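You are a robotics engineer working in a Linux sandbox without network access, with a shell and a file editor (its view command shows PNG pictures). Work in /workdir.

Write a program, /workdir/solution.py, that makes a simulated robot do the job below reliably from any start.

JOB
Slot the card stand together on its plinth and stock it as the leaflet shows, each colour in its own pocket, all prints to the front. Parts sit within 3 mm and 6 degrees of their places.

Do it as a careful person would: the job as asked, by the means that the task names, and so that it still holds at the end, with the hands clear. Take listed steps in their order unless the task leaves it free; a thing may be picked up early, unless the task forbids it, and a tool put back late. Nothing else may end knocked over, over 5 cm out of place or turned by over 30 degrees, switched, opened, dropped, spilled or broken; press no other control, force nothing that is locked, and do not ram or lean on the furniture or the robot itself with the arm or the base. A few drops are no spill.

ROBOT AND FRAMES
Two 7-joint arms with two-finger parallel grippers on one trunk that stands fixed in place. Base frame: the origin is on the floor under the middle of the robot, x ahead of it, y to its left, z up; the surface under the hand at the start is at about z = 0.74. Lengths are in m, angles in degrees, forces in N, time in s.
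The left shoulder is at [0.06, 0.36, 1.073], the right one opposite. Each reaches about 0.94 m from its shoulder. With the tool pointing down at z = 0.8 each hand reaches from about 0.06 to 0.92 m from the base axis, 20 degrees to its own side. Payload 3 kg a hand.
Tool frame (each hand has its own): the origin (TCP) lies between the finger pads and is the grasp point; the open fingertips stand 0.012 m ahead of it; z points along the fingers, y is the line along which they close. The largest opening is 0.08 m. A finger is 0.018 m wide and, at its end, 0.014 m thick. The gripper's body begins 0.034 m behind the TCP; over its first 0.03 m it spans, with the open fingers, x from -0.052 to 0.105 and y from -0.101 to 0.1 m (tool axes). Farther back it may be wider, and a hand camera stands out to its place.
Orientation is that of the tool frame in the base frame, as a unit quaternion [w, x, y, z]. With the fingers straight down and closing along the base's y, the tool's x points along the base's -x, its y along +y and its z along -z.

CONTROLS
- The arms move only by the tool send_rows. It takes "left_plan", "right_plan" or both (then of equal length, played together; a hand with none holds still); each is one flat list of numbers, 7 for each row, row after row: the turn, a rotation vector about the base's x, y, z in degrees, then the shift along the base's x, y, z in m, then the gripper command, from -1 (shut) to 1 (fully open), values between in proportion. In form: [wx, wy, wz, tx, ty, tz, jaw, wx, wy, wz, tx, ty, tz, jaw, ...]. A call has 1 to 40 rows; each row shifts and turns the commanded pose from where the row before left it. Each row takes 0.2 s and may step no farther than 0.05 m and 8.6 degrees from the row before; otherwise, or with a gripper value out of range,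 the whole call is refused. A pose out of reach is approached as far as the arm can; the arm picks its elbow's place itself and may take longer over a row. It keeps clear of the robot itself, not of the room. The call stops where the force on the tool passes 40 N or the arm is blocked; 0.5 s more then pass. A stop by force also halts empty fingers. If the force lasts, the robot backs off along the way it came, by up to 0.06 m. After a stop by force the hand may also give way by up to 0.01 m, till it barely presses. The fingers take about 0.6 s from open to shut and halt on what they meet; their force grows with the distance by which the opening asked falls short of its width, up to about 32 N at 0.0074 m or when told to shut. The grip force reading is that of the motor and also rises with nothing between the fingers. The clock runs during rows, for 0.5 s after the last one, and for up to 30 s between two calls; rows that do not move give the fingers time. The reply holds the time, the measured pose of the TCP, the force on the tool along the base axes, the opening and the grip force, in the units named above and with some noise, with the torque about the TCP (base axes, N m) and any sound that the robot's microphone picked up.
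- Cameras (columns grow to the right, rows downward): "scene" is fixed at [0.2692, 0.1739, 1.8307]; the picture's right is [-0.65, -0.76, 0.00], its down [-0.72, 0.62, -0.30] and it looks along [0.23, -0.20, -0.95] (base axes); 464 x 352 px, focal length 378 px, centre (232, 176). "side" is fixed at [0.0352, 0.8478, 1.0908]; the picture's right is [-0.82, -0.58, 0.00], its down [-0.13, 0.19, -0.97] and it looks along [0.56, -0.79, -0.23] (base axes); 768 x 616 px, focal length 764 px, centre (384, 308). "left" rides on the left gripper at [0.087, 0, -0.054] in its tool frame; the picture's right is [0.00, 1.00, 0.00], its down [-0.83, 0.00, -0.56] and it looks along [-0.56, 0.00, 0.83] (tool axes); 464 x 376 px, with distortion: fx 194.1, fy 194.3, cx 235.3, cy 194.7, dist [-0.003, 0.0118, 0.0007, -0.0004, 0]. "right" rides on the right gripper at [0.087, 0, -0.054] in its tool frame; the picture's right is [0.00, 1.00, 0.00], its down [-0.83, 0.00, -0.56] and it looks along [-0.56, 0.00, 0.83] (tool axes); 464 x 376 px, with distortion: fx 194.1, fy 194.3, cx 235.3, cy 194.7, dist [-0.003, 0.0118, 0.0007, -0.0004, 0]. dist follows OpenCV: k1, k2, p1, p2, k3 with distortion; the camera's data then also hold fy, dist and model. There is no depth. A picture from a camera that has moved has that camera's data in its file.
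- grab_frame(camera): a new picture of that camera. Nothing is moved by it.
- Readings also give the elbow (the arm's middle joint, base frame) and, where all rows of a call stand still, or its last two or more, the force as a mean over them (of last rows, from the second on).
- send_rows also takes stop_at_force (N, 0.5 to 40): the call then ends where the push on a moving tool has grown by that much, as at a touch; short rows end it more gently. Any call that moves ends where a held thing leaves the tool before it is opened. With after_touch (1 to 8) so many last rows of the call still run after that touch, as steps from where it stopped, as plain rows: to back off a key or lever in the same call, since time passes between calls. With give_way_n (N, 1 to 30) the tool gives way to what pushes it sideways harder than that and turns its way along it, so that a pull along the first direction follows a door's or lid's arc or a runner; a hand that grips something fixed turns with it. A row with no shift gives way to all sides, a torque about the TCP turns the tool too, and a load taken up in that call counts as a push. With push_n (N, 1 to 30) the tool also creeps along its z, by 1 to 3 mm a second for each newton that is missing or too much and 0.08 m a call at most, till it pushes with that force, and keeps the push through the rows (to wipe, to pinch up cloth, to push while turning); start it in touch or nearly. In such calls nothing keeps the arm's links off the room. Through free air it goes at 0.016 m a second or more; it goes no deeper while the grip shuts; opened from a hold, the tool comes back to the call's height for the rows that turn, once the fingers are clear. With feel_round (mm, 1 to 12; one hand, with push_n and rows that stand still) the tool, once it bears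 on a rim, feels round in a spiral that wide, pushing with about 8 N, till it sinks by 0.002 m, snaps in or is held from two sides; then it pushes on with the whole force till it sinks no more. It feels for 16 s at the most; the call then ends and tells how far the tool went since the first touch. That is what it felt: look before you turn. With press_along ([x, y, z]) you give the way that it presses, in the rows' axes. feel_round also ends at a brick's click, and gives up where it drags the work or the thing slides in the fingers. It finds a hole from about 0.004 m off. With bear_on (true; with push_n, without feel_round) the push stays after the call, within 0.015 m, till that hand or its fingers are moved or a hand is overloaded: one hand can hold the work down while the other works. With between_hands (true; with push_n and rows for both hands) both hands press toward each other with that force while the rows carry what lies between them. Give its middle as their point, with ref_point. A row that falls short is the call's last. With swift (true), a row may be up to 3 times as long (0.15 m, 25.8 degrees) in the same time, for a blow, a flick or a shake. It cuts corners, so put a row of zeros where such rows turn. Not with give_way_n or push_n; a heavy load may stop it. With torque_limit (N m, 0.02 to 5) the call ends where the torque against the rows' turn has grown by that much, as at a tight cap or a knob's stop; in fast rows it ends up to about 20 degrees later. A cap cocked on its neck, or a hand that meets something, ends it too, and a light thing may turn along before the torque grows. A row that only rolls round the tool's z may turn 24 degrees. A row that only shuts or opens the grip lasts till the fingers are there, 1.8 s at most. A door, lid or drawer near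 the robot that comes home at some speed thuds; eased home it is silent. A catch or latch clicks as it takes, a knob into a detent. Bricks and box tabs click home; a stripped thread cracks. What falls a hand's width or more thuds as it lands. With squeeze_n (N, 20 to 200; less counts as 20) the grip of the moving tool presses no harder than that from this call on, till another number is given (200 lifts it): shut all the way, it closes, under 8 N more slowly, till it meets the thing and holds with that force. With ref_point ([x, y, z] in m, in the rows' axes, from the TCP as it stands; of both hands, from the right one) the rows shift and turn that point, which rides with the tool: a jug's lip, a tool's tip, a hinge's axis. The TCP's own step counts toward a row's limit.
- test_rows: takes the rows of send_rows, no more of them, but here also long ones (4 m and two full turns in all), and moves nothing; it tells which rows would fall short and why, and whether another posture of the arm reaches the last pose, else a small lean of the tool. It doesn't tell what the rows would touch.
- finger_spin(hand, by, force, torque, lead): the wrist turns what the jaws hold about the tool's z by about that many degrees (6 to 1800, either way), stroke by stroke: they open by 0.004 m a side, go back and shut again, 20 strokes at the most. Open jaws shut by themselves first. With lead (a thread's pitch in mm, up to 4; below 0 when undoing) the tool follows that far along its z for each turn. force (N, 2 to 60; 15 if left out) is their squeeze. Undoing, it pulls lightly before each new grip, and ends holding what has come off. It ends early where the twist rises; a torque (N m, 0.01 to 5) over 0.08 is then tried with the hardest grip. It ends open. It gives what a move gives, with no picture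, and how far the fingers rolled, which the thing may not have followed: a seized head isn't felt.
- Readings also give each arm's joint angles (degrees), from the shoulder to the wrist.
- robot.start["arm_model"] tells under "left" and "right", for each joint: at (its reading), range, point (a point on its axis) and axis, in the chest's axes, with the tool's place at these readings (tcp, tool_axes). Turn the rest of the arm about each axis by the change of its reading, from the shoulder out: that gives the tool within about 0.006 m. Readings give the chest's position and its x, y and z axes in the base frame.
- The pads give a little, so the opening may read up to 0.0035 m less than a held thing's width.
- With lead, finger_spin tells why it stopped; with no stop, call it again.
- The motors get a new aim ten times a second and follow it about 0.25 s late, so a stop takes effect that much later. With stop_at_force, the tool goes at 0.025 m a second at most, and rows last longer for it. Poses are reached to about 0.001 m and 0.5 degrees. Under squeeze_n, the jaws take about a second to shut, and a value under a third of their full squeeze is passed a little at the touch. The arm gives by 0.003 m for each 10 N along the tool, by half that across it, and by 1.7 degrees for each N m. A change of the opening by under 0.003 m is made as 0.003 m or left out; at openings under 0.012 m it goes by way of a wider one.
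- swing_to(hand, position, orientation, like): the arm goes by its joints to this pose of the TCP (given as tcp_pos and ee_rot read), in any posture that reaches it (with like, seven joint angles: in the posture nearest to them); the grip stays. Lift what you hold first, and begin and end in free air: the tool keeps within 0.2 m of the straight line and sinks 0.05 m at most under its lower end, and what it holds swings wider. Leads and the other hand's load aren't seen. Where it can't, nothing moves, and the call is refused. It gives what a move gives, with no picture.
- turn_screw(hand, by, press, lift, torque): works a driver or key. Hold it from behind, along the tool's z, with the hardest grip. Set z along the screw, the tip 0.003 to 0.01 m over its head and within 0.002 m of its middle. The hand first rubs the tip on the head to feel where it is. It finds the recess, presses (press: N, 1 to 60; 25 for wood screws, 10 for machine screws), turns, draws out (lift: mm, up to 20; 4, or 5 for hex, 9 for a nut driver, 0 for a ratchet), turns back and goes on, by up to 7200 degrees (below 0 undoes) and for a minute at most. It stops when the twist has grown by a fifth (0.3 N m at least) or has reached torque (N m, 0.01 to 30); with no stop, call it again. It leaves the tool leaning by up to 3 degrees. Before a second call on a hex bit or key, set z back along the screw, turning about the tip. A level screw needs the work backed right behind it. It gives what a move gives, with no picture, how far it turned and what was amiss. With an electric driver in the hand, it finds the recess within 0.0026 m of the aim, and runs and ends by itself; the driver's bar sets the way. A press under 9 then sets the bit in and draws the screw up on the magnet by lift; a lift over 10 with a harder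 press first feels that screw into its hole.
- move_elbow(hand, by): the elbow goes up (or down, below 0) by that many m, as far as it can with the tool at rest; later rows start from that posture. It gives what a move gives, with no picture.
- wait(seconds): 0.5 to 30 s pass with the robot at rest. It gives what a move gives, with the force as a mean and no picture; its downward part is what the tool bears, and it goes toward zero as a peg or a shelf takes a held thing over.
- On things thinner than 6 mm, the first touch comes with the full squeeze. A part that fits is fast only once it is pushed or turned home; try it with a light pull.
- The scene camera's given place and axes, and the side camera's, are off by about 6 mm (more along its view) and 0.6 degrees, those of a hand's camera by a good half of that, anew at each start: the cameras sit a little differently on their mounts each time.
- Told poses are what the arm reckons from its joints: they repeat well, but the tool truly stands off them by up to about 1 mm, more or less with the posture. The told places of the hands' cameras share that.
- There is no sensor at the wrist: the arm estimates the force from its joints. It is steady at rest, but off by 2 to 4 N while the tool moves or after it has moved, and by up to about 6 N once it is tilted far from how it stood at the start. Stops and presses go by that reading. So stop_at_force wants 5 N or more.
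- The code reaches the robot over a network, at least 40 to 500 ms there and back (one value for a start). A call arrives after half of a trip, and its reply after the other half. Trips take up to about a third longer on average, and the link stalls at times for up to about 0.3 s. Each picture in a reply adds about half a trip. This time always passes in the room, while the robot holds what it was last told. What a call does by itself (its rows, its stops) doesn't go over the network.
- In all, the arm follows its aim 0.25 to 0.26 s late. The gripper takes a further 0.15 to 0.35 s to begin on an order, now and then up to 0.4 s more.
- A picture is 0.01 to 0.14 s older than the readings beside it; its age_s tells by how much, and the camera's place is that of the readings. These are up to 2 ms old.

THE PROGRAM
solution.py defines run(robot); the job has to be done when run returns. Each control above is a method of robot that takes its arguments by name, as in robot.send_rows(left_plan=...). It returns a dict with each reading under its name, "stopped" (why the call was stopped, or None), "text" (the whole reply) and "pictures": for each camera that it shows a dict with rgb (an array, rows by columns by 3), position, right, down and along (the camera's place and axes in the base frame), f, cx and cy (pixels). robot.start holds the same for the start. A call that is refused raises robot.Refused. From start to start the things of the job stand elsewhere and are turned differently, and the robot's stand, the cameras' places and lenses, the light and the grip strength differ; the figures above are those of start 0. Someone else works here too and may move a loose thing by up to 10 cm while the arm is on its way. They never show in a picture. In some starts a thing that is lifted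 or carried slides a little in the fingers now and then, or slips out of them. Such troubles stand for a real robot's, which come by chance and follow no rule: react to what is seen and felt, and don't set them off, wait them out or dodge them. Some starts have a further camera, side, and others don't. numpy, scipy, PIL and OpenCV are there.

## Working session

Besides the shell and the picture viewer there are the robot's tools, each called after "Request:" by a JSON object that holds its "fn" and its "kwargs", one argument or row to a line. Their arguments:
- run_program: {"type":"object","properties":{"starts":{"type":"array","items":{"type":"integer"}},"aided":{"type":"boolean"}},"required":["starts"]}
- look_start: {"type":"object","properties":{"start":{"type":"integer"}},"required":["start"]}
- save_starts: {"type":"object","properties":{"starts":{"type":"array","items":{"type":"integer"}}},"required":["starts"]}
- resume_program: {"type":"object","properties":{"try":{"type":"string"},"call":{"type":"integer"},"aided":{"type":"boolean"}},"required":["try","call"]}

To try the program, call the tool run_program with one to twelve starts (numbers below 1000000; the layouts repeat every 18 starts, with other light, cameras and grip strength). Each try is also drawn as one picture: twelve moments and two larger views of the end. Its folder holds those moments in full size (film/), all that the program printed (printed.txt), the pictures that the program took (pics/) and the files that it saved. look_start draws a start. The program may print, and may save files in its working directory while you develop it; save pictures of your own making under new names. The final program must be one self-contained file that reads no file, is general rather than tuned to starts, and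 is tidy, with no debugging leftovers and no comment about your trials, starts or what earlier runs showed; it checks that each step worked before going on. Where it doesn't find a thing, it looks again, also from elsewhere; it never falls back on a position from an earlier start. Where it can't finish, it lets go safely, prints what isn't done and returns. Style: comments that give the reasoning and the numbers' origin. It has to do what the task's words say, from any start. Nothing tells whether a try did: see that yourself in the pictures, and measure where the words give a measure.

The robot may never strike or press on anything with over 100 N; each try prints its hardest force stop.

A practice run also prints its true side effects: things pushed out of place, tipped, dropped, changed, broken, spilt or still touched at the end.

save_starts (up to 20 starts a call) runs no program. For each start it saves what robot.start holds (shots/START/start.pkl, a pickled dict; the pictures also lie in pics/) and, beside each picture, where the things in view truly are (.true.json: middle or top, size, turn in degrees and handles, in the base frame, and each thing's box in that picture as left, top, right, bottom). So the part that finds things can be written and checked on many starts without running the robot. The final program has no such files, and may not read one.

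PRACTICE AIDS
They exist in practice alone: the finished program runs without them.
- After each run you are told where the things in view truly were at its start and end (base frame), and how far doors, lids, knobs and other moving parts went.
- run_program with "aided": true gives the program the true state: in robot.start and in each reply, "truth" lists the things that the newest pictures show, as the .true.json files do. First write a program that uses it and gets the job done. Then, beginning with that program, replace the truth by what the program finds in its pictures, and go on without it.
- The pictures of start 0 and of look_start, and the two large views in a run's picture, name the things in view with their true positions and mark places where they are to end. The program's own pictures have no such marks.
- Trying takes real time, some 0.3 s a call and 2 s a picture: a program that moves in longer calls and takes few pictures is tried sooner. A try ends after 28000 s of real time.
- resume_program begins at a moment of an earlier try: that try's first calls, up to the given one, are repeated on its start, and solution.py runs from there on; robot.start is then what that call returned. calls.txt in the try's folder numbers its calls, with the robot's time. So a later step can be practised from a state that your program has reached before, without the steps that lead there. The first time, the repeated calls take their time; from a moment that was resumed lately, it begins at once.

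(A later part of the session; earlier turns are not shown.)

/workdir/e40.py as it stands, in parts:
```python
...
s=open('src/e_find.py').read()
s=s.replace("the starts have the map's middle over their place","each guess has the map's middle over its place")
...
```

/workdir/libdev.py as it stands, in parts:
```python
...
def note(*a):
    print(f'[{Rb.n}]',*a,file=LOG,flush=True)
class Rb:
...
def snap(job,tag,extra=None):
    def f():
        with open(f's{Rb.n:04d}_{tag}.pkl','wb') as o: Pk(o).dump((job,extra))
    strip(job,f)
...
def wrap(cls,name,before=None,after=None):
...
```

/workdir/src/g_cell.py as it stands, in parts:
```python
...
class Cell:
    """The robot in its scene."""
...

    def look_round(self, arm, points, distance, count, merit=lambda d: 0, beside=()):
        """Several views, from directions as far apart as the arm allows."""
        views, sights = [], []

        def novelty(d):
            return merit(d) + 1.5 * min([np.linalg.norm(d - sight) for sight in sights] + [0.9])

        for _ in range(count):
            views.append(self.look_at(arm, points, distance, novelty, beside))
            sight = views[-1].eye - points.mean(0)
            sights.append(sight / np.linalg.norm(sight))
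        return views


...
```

```bash
cd /workdir && cat src/a_head.py src/b_parts.py && cat x4.py | head -120
```

```text
"""Slots the card stand together on its plinth and stocks it as its leaflet shows.

The hand cameras find each thing by its colour, and a fit of its edges then gives its pose to about
1 mm. For each part, in the leaflet's order, the planner picks an arm and a grasp; if no single grasp
leads to the seat, the part is set down and taken anew. It is looked at before it is grasped, again
over its seat, lowered till the force tells, and measured once more when the hand has let go.
What slips or has been moved is searched for and fetched from where it then lies.
"""
import collections
import contextlib
import copy
import functools
import itertools

import cv2
import numpy as np
from scipy.optimize import linprog
from scipy.spatial.transform import Rotation

MM = 0.001
DEG = np.pi / 180
TABLE = 0.74  # height of the table top, from the task
HANDS = ("left", "right")


# ---------------------------------------------------------------- poses (4 x 4 matrices)

def pose(place=(0, 0, 0), axes=None):
    out = np.eye(4)
    out[:3, 3] = place
    if axes is not None:
        out[:3, :3] = axes
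    return out


def shift(x=0.0, y=0.0, z=0.0):
    """A shift, in mm."""
    return pose(np.array([x, y, z]) * MM)


def turn(axis, degrees):
    return pose(axes=Rotation.from_euler(axis, degrees, degrees=True).as_matrix())


def inv(T):
    return np.linalg.inv(T)


def put(T, points):
    return np.asarray(points) @ T[:3, :3].T + T[:3, 3]


def from_twist(v):
    """The pose of a shift (m) and a rotation vector (rad); also for a stack of them."""
    v = np.asarray(v, float)
    out = np.zeros(v.shape[:-1] + (4, 4))
    out[..., :3, :3] = Rotation.from_rotvec(v[..., 3:].reshape(-1, 3)).as_matrix().reshape(v.shape[:-1] + (3, 3))
    out[..., :3, 3] = v[..., :3]
    out[..., 3, 3] = 1
    return out


def to_twist(T):
    return np.r_[T[:3, 3], Rotation.from_matrix(T[:3, :3]).as_rotvec()]


def apart(A, B):
    """Distance (mm) and angle (degrees) between two poses."""
    v = to_twist(inv(A) @ B)
    return np.linalg.norm(v[:3]) / MM, np.linalg.norm(v[3:]) / DEG


def between(A, B, share):
    return A @ from_twist(to_twist(inv(A) @ B) * share)


def heading(T):
    """Direction of the x axis, seen from above, in degrees."""
    return np.arctan2(T[1, 0], T[0, 0]) / DEG


def raised(T, mm):
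    return shift(z=mm) @ T


def boxes_mm(rows):
    """Boxes as (n, axis, low/high) in m, from rows [x0, x1, y0, y1, z0, z1] in mm."""
    return np.array(rows, float).reshape(-1, 3, 2) * MM


# ---------------------------------------------------------------- the parts
# Sizes are in mm, measured in close-ups of the hand cameras. In a part's own frame x points
# to the right, y to the rear and z up, as it is to stand in the finished stand.

class Shape:
    """A solid of boxes less cut-outs. `edges` holds, for each sharp edge, its two ends and
    the outward normals of the two faces that meet there."""

    def __init__(self, solid, cut=()):
        solid, cut = boxes_mm(solid), boxes_mm(cut)
        lines = [np.unique(np.round(np.r_[solid[:, a].ravel(), cut[:, a].ravel()], 8))
                 for a in range(3)]
        middles = np.stack(np.meshgrid(*[(g[1:] + g[:-1]) / 2 for g in lines], indexing="ij"), -1)

        def inside(boxes):
            m = middles[..., None, :]
            return ((m > boxes[:, :, 0]) & (m < boxes[:, :, 1])).all(-1).any(-1)

        full = inside(solid) & ~inside(cut)
        self.hull = solid
        self.boxes = self._merge(full, lines)
        self.edges = self._sharp_edges(full, lines)
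        self.low, self.high = solid[:, :, 0].min(0), solid[:, :, 1].max(0)
        self.middle = (self.low + self.high) / 2
        self.across = np.eye(3)[(self.high - self.low).argmin()]  # the way it is thinnest
        self.corners = self.edges[:, :2].reshape(-1, 3)

    def skin(self, pitch):
        """Points about `pitch` mm apart all over the surface, and their normals times their areas."""
        points, normals = [], []
        for box in self.boxes:
            size = box[:, 1] - box[:, 0]
            counts = np.ceil(size / (pitch * MM)).astype(int)
            for a, side in np.ndindex(3, 2):
                ticks = [box[i, 0] + (np.arange(n) + 0.5) * size[i] / n for i, n in enumerate(counts)]
                ticks[a] = box[a, side]
                face = np.stack(np.meshgrid(*ticks), -1).reshape(-1, 3)
                points.append(face)
                normals.append(np.tile(np.eye(3)[a] * (2 * side - 1) * size.prod() / size[a] / len(face),
                                       (len(face), 1)))
        points, normals = np.concatenate(points), np.concatenate(normals)
        bare = Solids([(self.boxes, np.eye(4))]).to_points(points + np.sign(normals) * 0.2 * MM).min(1) > 0
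        return points[bare], normals[bare]

    @staticmethod
    def _merge(full, lines):
        boxes, left = [], full.copy()
        for first in np.argwhere(full):
            if left[tuple(first)]:
                end = first + 1
                for a in range(3):
                    while end[a] < full.shape[a]:
                        end[a] += 1
                        if not full[tuple(map(slice, first, end))].all():
                            end[a] -= 1
                            break
                left[tuple(map(slice, first, end))] = False
                boxes.append([[lines[a][first[a]], lines[a][end[a]]] for a in range(3)])
        return np.array(boxes)

    @staticmethod
    def _sharp_edges(full, lines):
        # A grid line is an outer edge where just one of the four cells round it is solid.
        padded, edges = np.pad(full, 1), []
        for a in range(3):
            b, c = (a + 1) % 3, (a + 2) % 3
            cells = padded.transpose(a, b, c)
            for j, k in np.ndindex(len(lines[b]), len(lines[c])):
                last = None
                for i in range(len(lines[a]) - 1):
                    four = cells[i + 1, j:j + 2, k:k + 2]
                    normals = tuple(1 - 2 * np.argwhere(four)[0]) if four.sum() == 1 else None
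                    if normals and normals == last:
                        edges[-1][1, a] = lines[a][i + 1]
                    elif normals:
                        edge = np.zeros((4, 3))
                        edge[:2, a] = lines[a][i:i + 2]
                        edge[:2, b], edge[:2, c] = lines[b][j], lines[c][k]
                        edge[2, b], edge[3, c] = normals
                        edges.append(edge)
                    last = normals
        return np.array(edges)


CHEEK_X, CHEEK_Y = 70, 11  # middle of a long slot in the plinth
SIGN_Y = -74               # middle of the short slot
SLOT, SLOT_DEPTH = 2.9, 11  # half the width of every slot and notch; the parts are 5 mm thick
NOTCH_Y = (-54, -18, 18, 54)              # a cheek's notches, front to rear
NOTCH_FLOOR = (23.3, 23.3, 53.3, 83.3)
STEP_TOP = (37.3, 37.3, 67.3, 97.3, 109.3)  # front post, three steps, rear post
BOARD_HEIGHT = (58, 88, 88, 99.1)
BOARD_NOTCH = 10


def board_shape(height):
    shape = Shape([[-98, 98, -2.5, 2.5, 0, height]],
                  [[x - SLOT, x + SLOT, -2.5, 2.5, 0, BOARD_NOTCH] for x in (-CHEEK_X, CHEEK_X)])
    # The top corners are rounded over 6 mm, so no edge runs into them.
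    ends = shape.edges[:, :2]
    corner = (abs(ends[..., 0]) > 97 * MM) & (ends[..., 2] > (height - 1) * MM)
    along = np.sign(ends[:, ::-1] - ends)
    ends += along * corner[..., None] * 6 * MM
    shape.edges = shape.edges[~(corner.all(1) & (along[:, 0, 1] != 0))]
    return shape


PLINTH = Shape([[-100, 100, -89, 89, -16, 0]],
               [[x - SLOT, x + SLOT, CHEEK_Y - 68.4, CHEEK_Y + 68.4, -SLOT_DEPTH, 0]
                for x in (-CHEEK_X, CHEEK_X)]
               + [[-35.4, 35.4, SIGN_Y - SLOT, SIGN_Y + SLOT, -SLOT_DEPTH, 0]])
CHEEK = Shape([[-2.5, 2.5, a, b, 0, top]
               for a, b, top in zip((-68,) + NOTCH_Y, NOTCH_Y + (68,), STEP_TOP)],
              [[-2.5, 2.5, y - SLOT, y + SLOT, floor, 110] for y, floor in zip(NOTCH_Y, NOTCH_FLOOR)])
BOARDS = [board_shape(height) for height in BOARD_HEIGHT]
SIGN = Shape([[-35, 35, -2.5, 2.5, 0, 44]])
SHELF = Shape([[-90.5, 90.5, -14.7, 14.7, 0, 5], [-2.5, 2.5, -14.7, 14.7, 0, 60],
               [-90.5, -85.5, -14.7, 14.7, 0, 30], [85.5, 90.5, -14.7, 14.7, 0, 30]])
PACK = Shape([[-38, 38, -12, 12, -50, 50]])  # the print is on the face y = -12
RACK = Shape([[-118, 118, -158, 158, 0, 8]])
RACK_Y = range(-135, 136, 45)  # where it holds the flat parts upright, each between two pairs of posts
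RACK_POSTS = boxes_mm([[x - 7, x + 7, y + a, y + a + 5.5, 8, 22] for y in RACK_Y for a in (-8.5, 3)
                       for x in np.array([1, -1]) * (22 if y == RACK_Y[0] else 39.5)])
TRAY = Shape([[-120, 120, -162.5, 162.5, 0, 8]])
# The leaflet's face is y = 0 and leans back by 30 degrees; the box takes in its prop as well.
LEAFLET = Shape([[-211, 211, 0, 90, 0, 300]])
MAP_CELLS = [(x, z) for z in (35, 49, 63) for x in (85, 118)]  # front left ... rear right


_run=run
def run(robot):
    t0=time.time()
    try: _run(Rb(robot))
    except Exception as e: note(traceback.format_exc()); print('EXC',repr(e)[:100])
    note('END',time.time()-t0)
```

```bash
cd /workdir && cat devlib.py offd.py build.py sl.sh && cat tru.py
```

```text
# dev only: appended to the program by build.py; logging, snapshots, resume
import sys; sys.path.insert(0,"/workdir")
import pickle, time, os, sys, traceback
np.set_printoptions(precision=2,suppress=True,linewidth=200)
LOG=open('log.txt','a')
def note(*a):
    print(f'[{Rb.n}]',*a,file=LOG,flush=True)
class Rb:
    n=0; truth=None
    def __init__(s,r): s.r=r; s.start=r.start; s.Refused=r.Refused; Rb.truth=r.start.get('truth')
    def __getattr__(s,k):
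        if k.startswith('__'): raise AttributeError(k)
        f=getattr(s.r,k)
        def g(**kw):
            Rb.n+=1
            try: rp=f(**kw)
            except s.Refused as e: note('  REFUSED',k,e); raise
            Rb.truth=rp.get('truth',Rb.truth)
            if k!='grab_frame':
                h=kw.get('hand') or ('left' if 'left_plan' in kw else 'right')
                o={a:b for a,b in kw.items() if not a.endswith('_plan') and a not in('hand','position','orientation','like')}
                extra=[f'{a}:{b}' for a,b in rp.items() if not a.startswith(('left_','right_','chest')) and 'joints allow' not in a and a not in('time_s','text','pictures','truth','stopped')]
                note('  ',k[:5],h[0],len(kw.get(h+'_plan',[]))//7,o or '','t',rp['time_s'],np.round(np.array(rp[h+'_tcp_pos'])*1e3,1),'F',rp[h+'_ft_force'],'gap',round(rp[h+'_finger_gap']*1e3,1),(rp['stopped'] or '')[:150],*extra)
            return rp
        return g
def ov(v,things,k=2,scene=None):
    im=cv2.resize(np.clip(v.rgb,0,255).astype(np.uint8),None,fx=k,fy=k,interpolation=cv2.INTER_CUBIC); S=solids_of(scene or things)
    for t in things:
        P=v.edge_samples(t,S).points
        for u in v.project(put(t.T,P)):
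            x,y=np.round((u+.5)*k-.5).astype(int); im[y,x:x+2]=(255,0,255)
    return im
def save_ov(tag,views,things,scene=None,k=2):
    cv2.imwrite(f'o{Rb.n:04d}_{tag}.jpg',np.hstack([ov(v,things,k,scene) for v in views])[...,::-1],[cv2.IMWRITE_JPEG_QUALITY,92])
def strip(job,f):
    r=job.robot; job.robot=None
    for a in job.arms: a.robot=None
    job.readings.pop('pictures',None)
    try: f()
    finally:
        job.robot=r
        for a in job.arms: a.robot=r
class Pk(pickle.Pickler):
    def persistent_id(s,o):
        if isinstance(o,Shape):
            return next((i for i,x in enumerate(SHAPES) if x is o),None)
        if isinstance(o,type) and globals().get(o.__name__) is o and o.__module__==__name__: return o.__name__
class Un(pickle.Unpickler):
    def persistent_load(s,i): return SHAPES[i] if isinstance(i,int) else globals()[i]
SHAPES=[PLINTH,CHEEK,SIGN,SHELF,PACK,RACK,TRAY,LEAFLET,*BOARDS]
def snap(job,tag,extra=None):
    def f():
        with open(f's{Rb.n:04d}_{tag}.pkl','wb') as o: Pk(o).dump((job,extra))
    strip(job,f)
def unsnap(path,robot=None):
    job,extra=Un(open(path,'rb')).load(); job.robot=robot
    for a in job.arms:
        a.robot=robot
        if not hasattr(a,'grasp'): a.grasp=Grasp(np.eye(4),a.width,0)
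    Rb.n=int(os.path.basename(path)[1:5])
    return job,extra
_fit=fit
def fit(views,shown,free,scene,reaches=(4,3,2,1.5,1.5)):
    b={l:l.local for l in free}; r=_fit(views,shown,free,scene,reaches)
    if sum(c for _,c in r.values())>0: note('    fit',len(views),' '.join(f'{t.name}:{s:.2f}/{int(c)}' for t,(s,c) in r.items()),'|',' '.join(f'{getattr(l,"name",type(l).__name__)}{np.round(to_twist(inv(b[l])@l.local)/np.r_[[MM]*3,[DEG]*3],2)}' for l in list(free)[:3]))
    return r
import copy as _copy
_View_init=View.__init__
def _vi(s,picture,mount,robot): _View_init(s,picture,mount,robot); s.picture=picture
View.__init__=_vi
def _vget(s): return {k:v for k,v in s.__dict__.items() if k not in('rgb','light')}
def _vset(s,d):
    m=Mount(); _View_init(s,d['picture'],m,d['robot']); s.__dict__.update(d)
View.__getstate__=_vget; View.__setstate__=_vset
def mm(T): return to_twist(T)/np.r_[[MM]*3,[DEG]*3]
def wrap(cls,name,before=None,after=None):
    f=getattr(cls,name)
    def g(s,*a,**k):
        if before: before(s,*a,**k)
        try: r=f(s,*a,**k)
        except Trouble as e:
            if not getattr(e,'seen',0): e.seen=1; note('TROUBLE in',name,':',e)
            raise
        if after: after(s,r,*a,**k)
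        return r
    setattr(cls,name,g)
def tag(t): return t.name.replace(' ','')
def _meas(s,V,t,arms):
    P=s.scene.plinth; L=inv(P.T)@t.T; g=min((x@turn('z',y) for x in seats() for y in (0,180)),key=lambda x:np.linalg.norm((x[:2,3]-L[:2,3]))*3+abs(x[2,3]-L[2,3])*.02+apart(x,L)[1]*.01)
    if getattr(s,'cur',None) is not None: g=min((s.cur@turn('z',y) for y in (0,180)),key=lambda x:apart(x,L)[1])
    note('   REL',t.name,mm(inv(s.cur if getattr(s,'cur',None) is not None else g)@L@inv(g)@(s.cur if getattr(s,'cur',None) is not None else g)),'eye',put(inv(P.T),V[-1].eye)*1e3)
    snap(s,'m_'+tag(t),V)
def _adv(s,t,seat): s.cur=seat; note('ADVANCE',t.name); snap(s,'adv_'+tag(t))
wrap(Hands,'measure',after=_meas)
wrap(Job,'advance',before=_adv)
wrap(Watch,'inspect',before=lambda s,t,a:note('  inspect',t.name,a.name),after=lambda s,V,t,a:snap(s,'i_'+tag(t),V))
wrap(Watch,'search',before=lambda s,t:note('  SEARCH',t.name))
wrap(Hands,'pick',before=lambda s,t,m,V:note('  pick',t.name,m.arm.name,'cost %.1f w %d open %d'%(m.cost,m.grasp.width,m.opening),'at',m.grasp.T[:3,3]*1e3,'dir',m.grasp.T[:3,2],'lean',(t.T@m.grasp.T)[:3,2]))
wrap(Hands,'set_down',before=lambda s,t,m:note('  SETDOWN',t.name,m.goal[:3,3],m.goal[2,:3]))
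wrap(Hands,'insert'); wrap(Hands,'heights',after=lambda s,r,*a:note('  heights',r))
wrap(Scene,'_writing',after=lambda s,r,p,V,z:note('    writing',p.name,z,round(r,2)))
wrap(Hands,'recover',before=lambda s:(note('RECOVER'),snap(s,'rec')))
wrap(Planner,'next_move'); wrap(Planner,'aside',after=lambda s,r,t,*w:note('  aside',t.name,bool(r))); 
_bg=Watch.best_guess
def bg(s,t,V,*a):
    global note
    b=t.local; n=note; note=lambda *a:None
    try: _bg(s,t,V,*a)
    finally: note=n
    d=mm(inv(b)@t.local)
    if abs(d).max()>2.5: note('  RIVAL',t.name,d)
Watch.best_guess=bg
_fl=Scene.find_loose
def fl(s,t,V,*a,**k):
    r=_fl(s,t,V,*a,**k); note('   FIND',t.name,r,(put(t.T,t.shape.middle)*1e3,t.T[2,:3]) if r else ''); return r
Scene.find_loose=fl
wrap(Watch,'survey',after=lambda s,V,y:snap(s,'survey',V))
wrap(Watch,'look_about',after=lambda s,V,*a:snap(s,'about',V))
wrap(Watch,'read_label',after=lambda s,V,p,*a:note('  LABEL',p.name,p.read,len(V),p.T[2,2].round(1)))
wrap(Hands,'tap_in',before=lambda s,t,taps,d:note('  TAPS',t.name,round(d,1)))
wrap(Hands,'post_watcher',after=lambda s,r,*a:len(r)==2 or note('  NOWATCHER'))
wrap(Job,'check_stand',after=lambda s,r:(note('MISPLACED',[t.name for t,_ in s.unseated()]),snap(s,'end')))
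wrap(Hands,'centre',before=lambda s,t,m,o:note('  CENTRE',t.name,o*1e3)); wrap(Hands,'feel_foot',before=lambda s,t,g:setattr(s,'b4',t.local),after=lambda s,r,t,g:note('  FOOT',mm(inv(s.b4)@t.local))); wrap(Scene,'_darkness',after=lambda s,r,*a:note('    darkness',round(r,2)))
wrap(Job,'hand_over',before=lambda s,t,m,g:note('  HANDOVER',t.name,m.goal[:3,3],m.goal[2,:3])); wrap(Scene,'_contrast',after=lambda s,r,*a:note('    contrast',round(r,2))); wrap(Job,'install'); wrap(Watch,'search_base',before=lambda s,b:note('  SEARCH base',b.name))
wrap(Hands,'drag',before=lambda s,t,m:note('  DRAG',t.name,m.arm.name,(m.goal-t.T)[:3,3]*1e3))
_fo=Scene.find_outline
def fo(s,t,V,*a,**k):
    r=_fo(s,t,V,*a,**k); note('   FIND outline',t.name,r,(put(t.T,t.shape.middle)*1e3,t.T[2,:3]) if r else ''); return r
Scene.find_outline=fo
wrap(Watch,'review_bases',after=lambda s,r,V:r and note('  BASE MOVED',round(r,1)))
_build=Job.build
def build(s):
    try: _build(s)
    except Trouble: raise
    except Exception: note(traceback.format_exc()); raise
Job.build=build
wrap(Watch,'missed',after=lambda s,r,t,*a:r and note('  MISSED',t.name))
import libdev as L
from libdev import *
from tools import *
import glob
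def pic(run,n):
    f=sorted(glob.glob(f'/workdir/runs/{run}/pics/{n:03d}_*.json'))[0]; p=json.load(open(f)); p['rgb']=np.array(Image.open(f[:-4]+'png').convert('RGB')); p['hand']=f.split('_')[-1][:-5]; return p
import sys,glob
src='\n\n\n'.join(open(f).read().strip('\n') for f in sorted(glob.glob('/workdir/src/[a-z]_*.py')))+'\n'
open('/workdir/lib.py','w').write(src)
dev=open('/workdir/devlib.py').read()
open('/workdir/libdev.py','w').write(src+dev.replace("open('log.txt','a')","sys.stdout"))
if len(sys.argv)>1: src+='\n\n'+dev+open(sys.argv[1]).read()
open('/workdir/solution.py','w').write(src)
sl () 
{ 
    awk -v a=$2 -v b=$3 '{n=substr($1,2)+0} n>=a&&n<=b' runs/$1/log.txt | sed -E "s/ eye .*//; s/stopped.*/STOP/; s/\{.*\} t [0-9.]+//; s/ +/ /g" | cut -c1-${4:-130}
}
# lines: start, then x y (mm) of plinth sign b1 b2 b3 b4 cheekR cheekL, 3 shelves (any order), 5 packs
import sys,numpy as np
from scipy.optimize import least_squares
N=np.array([[0,0],[0,-74],[0,-43],[0,-7],[0,29],[0,65],[70,11],[-70,11]],float)
for line in sys.stdin:
    if not line.strip(): continue
    n,*v=line.split(); P=np.array(v,float).reshape(-1,2)
    R=lambda a:np.array([[np.cos(a),-np.sin(a)],[np.sin(a),np.cos(a)]])
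    x=least_squares(lambda x:((P[:8]-x[:2])@R(x[2])-N).ravel(),[*P[0],-1.57]).x
    Q=(P-x[:2])@R(x[2]); sh=Q[8:11][np.argsort(Q[8:11,1])]-[[0,-25],[0,11],[0,47]]
    pk=Q[11:]-np.array([[-44,-25],[44,-25],[-44,11],[44,11],[-44,47]])
    print(n,'flat max %.1f'%np.linalg.norm(Q[:8]-N,axis=1).max(),'| shelves',' '.join('%4.1f,%4.1f'%tuple(e) for e in sh),'| packs',' '.join('%4.1f,%4.1f'%tuple(e) for e in pk),'| worst %.1f'%np.linalg.norm(np.r_[sh,pk],axis=1).max())
```

```bash
cd /workdir && cat src/d_sight.py && ls runs | tail -30 && ls runs/*064*182* 2>/dev/null | head; df -h /workdir | tail -1
```

```text
# ---------------------------------------------------------------- pictures and exact poses

class Link:
    """A pose that rides on a parent (an arm or another link) or stands in the base frame."""

    def __init__(self, local=None, parent=None):
        self.local, self.parent = local, parent

    @property
    def chain(self):
        return (self.parent.chain if self.parent else []) + [self]

    @property
    def T(self):
        return self.parent.T @ self.local if self.parent else self.local

    def attach(self, parent):
        self.local, self.parent = inv(parent.T) @ self.T if parent else self.T, parent


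class Thing(Link):
    """A thing of the job. Its `local` pose is None as long as its place is not known."""

    berth = None  # where it stood in the rack
    seat = None   # where it belongs on the plinth, once its turn has come
    last = None   # where it was when it was lost from sight
    read = 0      # how strongly its print has shown which way is up

    def __init__(self, name, shape, colour):
        super().__init__()
        self.name, self.shape, self.colour = name, shape, colour


def solids_of(things):
    return Solids([(thing.shape.boxes, thing.T) for thing in things])


# Hue (degrees), saturation and value that each material spans in a picture once white is balanced,
# from deep shade to full light. The first entry that fits a pixel names it.
KINDS = {"pink": (-58, -4, 0.13, 0.52, 0.22, 2), "red": (-8, 9, 0.4, 1, 0.15, 2),
         "yellow": (45, 68, 0.38, 1, 0.2, 2), "green": (92, 130, 0.26, 1, 0.1, 2),
         "blue": (205, 244, 0.26, 1, 0.08, 2), "purple": (252, 300, 0.22, 1, 0.08, 2),
         "wood": (30, 50, 0.18, 0.62, 0.35, 2), "pale": (28, 66, 0.09, 0.3, 0.6, 2),
         "brown": (8, 30, 0.1, 1, 0.16, 0.85), "mat": (135, 165, 0.24, 0.7, 0.16, 2),
         "teal": (110, 190, 0.1, 0.24, 0.2, 2), "white": (-60, 300, 0, 0.2, 0.33, 2),
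         "dark": (-60, 300, 0, 1, 0, 0.33)}
NAMES = list(KINDS) + ["other", "hidden", "print"]
HIDDEN = NAMES.index("hidden")
PACK_COLOURS = tuple(NAMES[:6])
GLEAM = 118  # the dark sign stays under this grey level even where it gleams; wood and card exceed it
GAMMA = 2.1  # of the cameras' grey levels, near that of sRGB


def white_of(rgb):
    """The colour cast: table, leaflet and fingers make near-white the commonest pale colour."""
    pale = rgb[::3, ::3].reshape(-1, 3)
    pale = pale[(pale.max(1) < 250) & (pale.min(1) > 60)]
    casts, cast = np.log(pale[:, ::2] / pale[:, 1:2]), np.array([0.04, -0.05])
    for radius in (0.2, 0.15, 0.1, 0.06, 0.04, 0.04):
        near = np.linalg.norm(casts - cast, axis=1) < radius
        cast = casts[near].mean(0) if near.any() else cast
    return np.exp([cast[0], 0, cast[1]])


class Mount(Link):
    """What all pictures of a camera share: its error against the told place, and its cast."""

    def __init__(self):
        super().__init__(np.eye(4))
        self.casts = []


Samples = collections.namedtuple("Samples", "points at normals outline")


def beside(samples, at, normals, reach):
    """Which samples have one of these edge pixels within reach, running the same way."""
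    across, along = [np.subtract((samples.at * way).sum(1)[:, None], way @ at.T)
                     for way in (samples.normals, samples.normals[:, ::-1] * [1, -1])]
    return ((abs(across) < reach) & (abs(along) < 2.5) & (abs(samples.normals @ normals.T) > 0.8)).any(1)


class View:
    """One picture, freed of its distortion; `robot` holds the boxes of what moves and hides."""

    def __init__(self, picture, mount, robot):
        # The told centre counts from the picture's corner, OpenCV from the first pixel's middle.
        self.focal = np.array([picture["f"], picture.get("fy", picture["f"])])
        self.centre = np.array([picture["cx"], picture["cy"]]) - 0.5
        K = np.r_[np.c_[np.diag(self.focal), self.centre], [[0, 0, 1]]]
        rgb = np.asarray(picture["rgb"], np.float32)
        self.size = rgb.shape[1::-1]
        maps = cv2.initUndistortRectifyMap(K, np.array(picture.get("dist", [0.0] * 5), float), None, K,
                                           self.size, cv2.CV_32FC1)
        self.rgb = cv2.remap(rgb, *maps, cv2.INTER_CUBIC, borderMode=cv2.BORDER_REPLICATE).clip(0)
        # The lens blurs light, not grey levels; in those a bright part would look 0.9 pixels too wide.
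        self.light = (self.rgb / 255) ** GAMMA
        axes = Rotation.from_matrix(np.c_[picture["right"], picture["down"], picture["along"]])
        # The chain from the base frame to the camera; `stand` can take up an error of the arm.
        self.mount = mount
        self.stand = Link(np.eye(4), mount)
        self.base = Link(inv(pose(picture["position"], axes.as_matrix())), self.stand)
        self.robot = robot
        mount.casts.append(white_of(rgb))
        self.cast = np.median(mount.casts, 0)
        balanced = cv2.GaussianBlur(self.rgb, (0, 0), 0.6) / (255 * self.cast)
        hue, sat, val = cv2.split(cv2.cvtColor(balanced.astype(np.float32), cv2.COLOR_RGB2HSV))
        hue = (hue + 60) % 360 - 60
        fits = [(hue >= a) & (hue <= b) & (sat >= c) & (sat <= d) & (val >= e) & (val <= f)
                for a, b, c, d, e, f in KINDS.values()]
        self.kinds = np.select(fits, range(len(fits)), NAMES.index("other")).astype(np.uint8)
        # Where the mat meets wood, the blur mixes a thin line of the green pack's hue.
        mat, wood = [cv2.dilate(np.uint8(self.shows(*names)), np.ones((5, 5))) > 0
                     for names in (("mat", "teal"), ("wood", "pale", "brown"))]
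        self.kinds[self.shows("green") & mat & wood] = NAMES.index("other")

    def shows(self, *names):
        return np.isin(self.kinds, [NAMES.index(name) for name in names])

    @property
    def eye(self):
        return inv(self.base.T)[:3, 3]

    def pixels(self, points):
        """Where points in the camera's frame are seen."""
        return points[..., :2] / np.maximum(points[..., 2:], 0.01) * self.focal + self.centre

    def project(self, points):
        return self.pixels(put(self.base.T, points))

    def cover(self, solids):
        """Mask of the pixels that these boxes cover, and one pixel more."""
        mask = np.zeros(self.kinds.shape, np.uint8)
        for corners in put(self.base.T, solids.corners):
            if corners[:, 2].max() > 0.02:
                cv2.fillConvexPoly(mask, cv2.convexHull(self.pixels(corners).round().astype(np.int32)), 1)
        return cv2.dilate(mask, np.ones((3, 3))) > 0

    def edge_samples(self, thing, solids):
        """Points on the thing's edges that are in sight, 4 pixels apart."""
        edges, T, eye = thing.shape.edges, thing.T, self.eye
        ends = self.project(put(T, edges[:, :2]))
        run = ends[:, 1] - ends[:, 0]
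        length = np.linalg.norm(run, axis=1)
        facing = (np.einsum("nfi,ni->nf", edges[:, 2:], put(inv(T), eye) - edges[:, 0]) > 0).sum(1)
        counts = np.clip(length / 4 - 0.3, 0, 80).astype(int) * (facing > 0)
        edge = np.repeat(np.arange(len(edges)), counts)
        share = np.concatenate([(np.arange(n) + 0.65) / (n + 0.3) for n in counts])
        points = edges[edge, 0] + (edges[edge, 1] - edges[edge, 0]) * share[:, None]
        outside = put(T, points + edges[edge, 2:].sum(1) * 0.3 * MM)
        at = self.project(outside)
        keep = (at > 8).all(1) & (at < np.array(self.size) - 9).all(1) & (put(self.base.T, outside)[:, 2] > 0.03)
        keep[keep] = ~solids.hide(outside[keep], eye) & ~self.robot.hide(outside[keep], eye)
        edge = edge[keep]
        return Samples(points[keep], at[keep], run[edge, ::-1] * [-1, 1] / length[edge, None], facing[edge] == 1)

    def distinct_samples(self, shown, scene, reach):
        """For each thing shown, the edge points and normals that no other edge runs close beside."""
        solids = solids_of(scene)
        seen = {thing: self.edge_samples(thing, solids) for thing in shown}
        if any(len(samples.at) for samples in seen.values()):
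            seen.update({thing: self.edge_samples(thing, solids) for thing in scene if thing not in seen})
        for thing in shown:
            own, others = seen[thing], [samples for other, samples in seen.items() if other is not thing]
            # Of a thing's own edges its outline is the clearer, so only a crease gives way to that.
            doubtful = ~own.outline & beside(own, own.at[own.outline], own.normals[own.outline], max(3, reach + 1))
            if others:
                doubtful |= beside(own, np.concatenate([samples.at for samples in others]),
                                   np.concatenate([samples.normals for samples in others]), min(3, reach + 1))
            if not doubtful.all():
                yield thing, own.points[~doubtful], own.normals[~doubtful]

    def find_edges(self, at, normals, reach):
        """The sharpest change of colour within reach across each pixel place, and a weight."""
        steps = np.arange(-reach - 1, reach + 1.01, 0.25)
        bands = (at[:, None, None] + normals[:, None, None] * steps[:, None]
                 + (normals[:, ::-1] * [1, -1])[:, None, None] * np.linspace(-2, 2, 5)[:, None, None])
        bands = bands.reshape(len(at), -1, 2).astype(np.float32)
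        light = cv2.remap(self.light, bands, None, cv2.INTER_CUBIC).reshape(len(at), 5, -1, 3).mean(1)
        # Back to grey levels, by one factor for each profile, which leaves its shape as it is.
        profile = light * 255 / GAMMA / light.mean(1, keepdims=True).clip(0.002) ** (1 - 1 / GAMMA)
        slope, steps = np.linalg.norm(profile[:, 6:] - profile[:, :-6], axis=2), steps[4:-4]
        before, here, after = slope[:, :-2], slope[:, 1:-1], slope[:, 2:]
        merit = here * (here >= before) * (here > after) * np.exp(-0.5 * (steps / (0.7 * reach)) ** 2)
        best = np.arange(len(at)), merit.argmax(1)
        bend = before[best] - 2 * here[best] + after[best] - 1e-9
        offset = steps[best[1]] + 0.125 * np.clip((before[best] - after[best]) / bend, -1, 1)
        # Grain gives slopes of up to about 6 grey levels; from 30 on an edge is certain.
        return at + normals * offset[:, None], np.clip((here[best] - 6) / 24, 0, 1) * (merit[best] > 0)


def spread(mm, degrees):
    """How far a pose may be off: one number or three for the shifts, and so for the turns."""
    return np.r_[np.broadcast_to(mm, 3) * MM, np.broadcast_to(degrees, 3) * DEG] + 1e-7


def fit(views, shown, free, scene, reaches=(4, 3, 2, 1.5, 1.5)):
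    """Moves the links in `free` (each with its spread) until the edges of the things `shown` lie
    on edges in the views; `scene` lists all that can hide them. Returns for each shown thing the
    share of its edge samples that found an edge, and their number."""
    column = {link: 6 * i for i, link in enumerate(free)}
    guess = [inv(link.local) for link in free]
    stiffness = np.concatenate(list(free.values())) ** -2
    for reach in reaches:
        marks = [(view, thing, points, normals, *view.find_edges(view.project(put(thing.T, points)), normals, reach))
                 for view in views for thing, points, normals in view.distinct_samples(shown, scene, reach)]
        for _ in range(3):
            H = np.diag(stiffness)
            pull = stiffness * np.concatenate([to_twist(G @ link.local) for G, link in zip(guess, free)])
            tally = {thing: np.zeros(2) for thing in shown}
            for view, thing, points, normals, found, weights in marks:
                chain, stages = view.base.chain + thing.chain, []
                for link in chain[::-1]:
                    stages.insert(0, points)
                    points = put(link.local, points)
                miss = ((view.pixels(points) - found) * normals).sum(1)
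                scaled = normals * view.focal / points[:, 2:]
                lever = np.c_[scaled, -(scaled * points[:, :2]).sum(1) / points[:, 2]]
                J = np.zeros((len(points), len(pull)))
                for link, stage in zip(chain, stages):
                    lever = lever @ link.local[:3, :3]
                    if link in column:
                        J[:, column[link]:column[link] + 6] = np.c_[lever, np.cross(stage, lever)]
                # Neighbouring samples share their errors, so each counts as good to 0.7 pixels.
                trust = weights / (1 + (miss / (0.3 * reach)) ** 2) / 0.7 ** 2
                H += J.T @ (J * trust[:, None])
                pull += J.T @ (trust * miss)
                tally[thing] += ((weights > 0.1) & (abs(miss) < 1)).sum(), len(miss)
            for link, move in zip(free, np.linalg.solve(H, -pull).reshape(-1, 6)):
                link.local = link.local @ from_twist(move)
    return {thing: (good / max(count, 1), count) for thing, (good, count) in tally.items()}


def share_of(sights):
    """The share of all their edge samples that fits of several things bore out."""
    return sum(share * count for share, count in sights) / max(sum(count for _, count in sights), 1)


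061_start163
061_start164
061_start165
061_start166
061_start167
062_start168
062_start169
062_start170
062_start171
062_start172
062_start173
062_start174
062_start175
062_start176
062_start177
062_start178
062_start179
063_start171
064_start171
064_start180
064_start181
064_start182
064_start183
064_start184
064_start185
064_start186
064_start187
064_start188
064_start189
064_start190
calls.txt
film
film.png
pics
printed.txt
solution.py
/dev/vda        252G   28G   54G  35% /
```

```bash
cd /workdir && cat > x20.py <<'EOF'
def truth_rel(s):
    tr=Rb.truth or []
    tr=tr if isinstance(tr,list) else list(tr.values())
    return tr
_shoot=Cell.shoot
def shoot(s,arm):
    v=_shoot(s,arm)
    try:
        with open('truth.pkl','ab') as o: pickle.dump((Rb.n,Rb.truth),o)
    except Exception as e: note('TRUTH?',e)
    return v
Cell.shoot=shoot
wrap(Cell,'look_round',after=lambda s,V,*a,**k:len(s.done)==16 and snap(s,'chk',V))
_run=run
def run(robot):
    t0=time.time()
    try: _run(Rb(robot))
    except Exception as e: note(traceback.format_exc()); print('EXC',repr(e)[:100])
    note('END',time.time()-t0)
EOF
grep -n "def shoot\|def look_round\|def look_at\|^class " src/g_cell.py; cat smoke.py; python build.py x20.py && timeout 500 python smoke.py "[0]" 2>&1 | tail -5
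```

```text
41:class Cell:
191:    def shoot(self, arm):
226:    def look_at(self, arm, points, distance, merit=None, beside=()):
244:    def look_round(self, arm, points, distance, count, merit=lambda d: 0, beside=()):
# kinematic dry run: ideal robot, ideal sight; exercises travel, planner and the job's control flow
from offd import *
import sys,time
OUT=[]; L.note=lambda *a:OUT.append(' '.join(map(str,a))); L.snap=lambda *a:None
class Dry:
    class Refused(Exception): pass
    def __init__(s,n): s.start=load(n); s.n=0
    def st(s,a,T,q):
        x,y,z,w=Rotation.from_matrix(T[:3,:3]).as_quat(); h=a.name; s.n+=1
        return {h+'_tcp_pos':T[:3,3],h+'_ee_rot':[w,x,y,z],h+'_joint angles':q/DEG,h+'_finger_gap':max(a.opening,a.grasp.width if a.opening==0 else 0)*MM,'stopped':None}
    def send_rows(s,left_plan=None,right_plan=None,**k):
        touch=0; a=s.J.left if left_plan else s.J.right; T=a.aim
        q,re=a.model.solve(T,a.joints); r=s.st(a,T,q[0]); a.aim=T
        if touch: r['stopped']='as much as was asked'
        if re[0]<0: r['out of reach']=1; OUT.append('OUT OF REACH')
        return r
    def swing_to(s,hand,position,orientation,like):
        a=getattr(s.J,hand); w,x,y,z=orientation
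        return s.st(a,pose(position,Rotation.from_quat([x,y,z,w]).as_matrix()),np.array(like)*DEG)
Hands.lower=staticmethod(lambda arm,tool:arm.line(tool) or True)
class V0:
    def __init__(s,arm): s.eye=put(arm.tool,CAMERA[:3,3]); s.stand=Link(np.eye(4))
L.fit=lambda views,shown,free,scene,reaches=0:{t:(1,100) for t in shown}
Cell.shoot=lambda s,arm:V0(arm); Scene.read_print=lambda s,p,V:setattr(p,'read',p.read or p.T[2,1]<.5); Scene.colour_fits=lambda *a:True; Scene.orient=lambda *a:None
for n in eval(sys.argv[1]) if len(sys.argv)>1 else [0]:
    R=Dry(n); J=R.J=Job(R); S=J.scene; t0=time.time(); OUT.clear(); P=pickle.load(open(f'/workdir/data/s{n}.pkl','rb'))
    try:
        J.unseen=270; J.sweep(0)
        for t in S.things: t.local=P.get(t.name)
        for t in S.racked: t.attach(S.rack); t.berth=t.local
        for p in S.packs:
            if p.T[2,2]<-.9: p.local=p.local@turn('y',180)
        J.unseen=0; J.stock=[S.packs[i] for i in (0,2,4,1,3,5)]
        for st in J.steps(): J.install(*st); J.done.append(st)
        J.check_stand(); assert not J.unseated(); J.stand_clear()
        res='ok'
    except Trouble as e: res='FAIL '+str(e)
    print(n,res,R.n,'calls',[o.split()[1] for o in OUT if 'SETDOWN' in o],[o[8:60] for o in OUT if 'TROUBLE' in o or 'OUT OF' in o][:4],round(time.time()-t0),flush=True)
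    open(f'/workdir/v/smoke{n}.txt','w').write('\n'.join(OUT))
0 ok 399 calls [] [] 74
```

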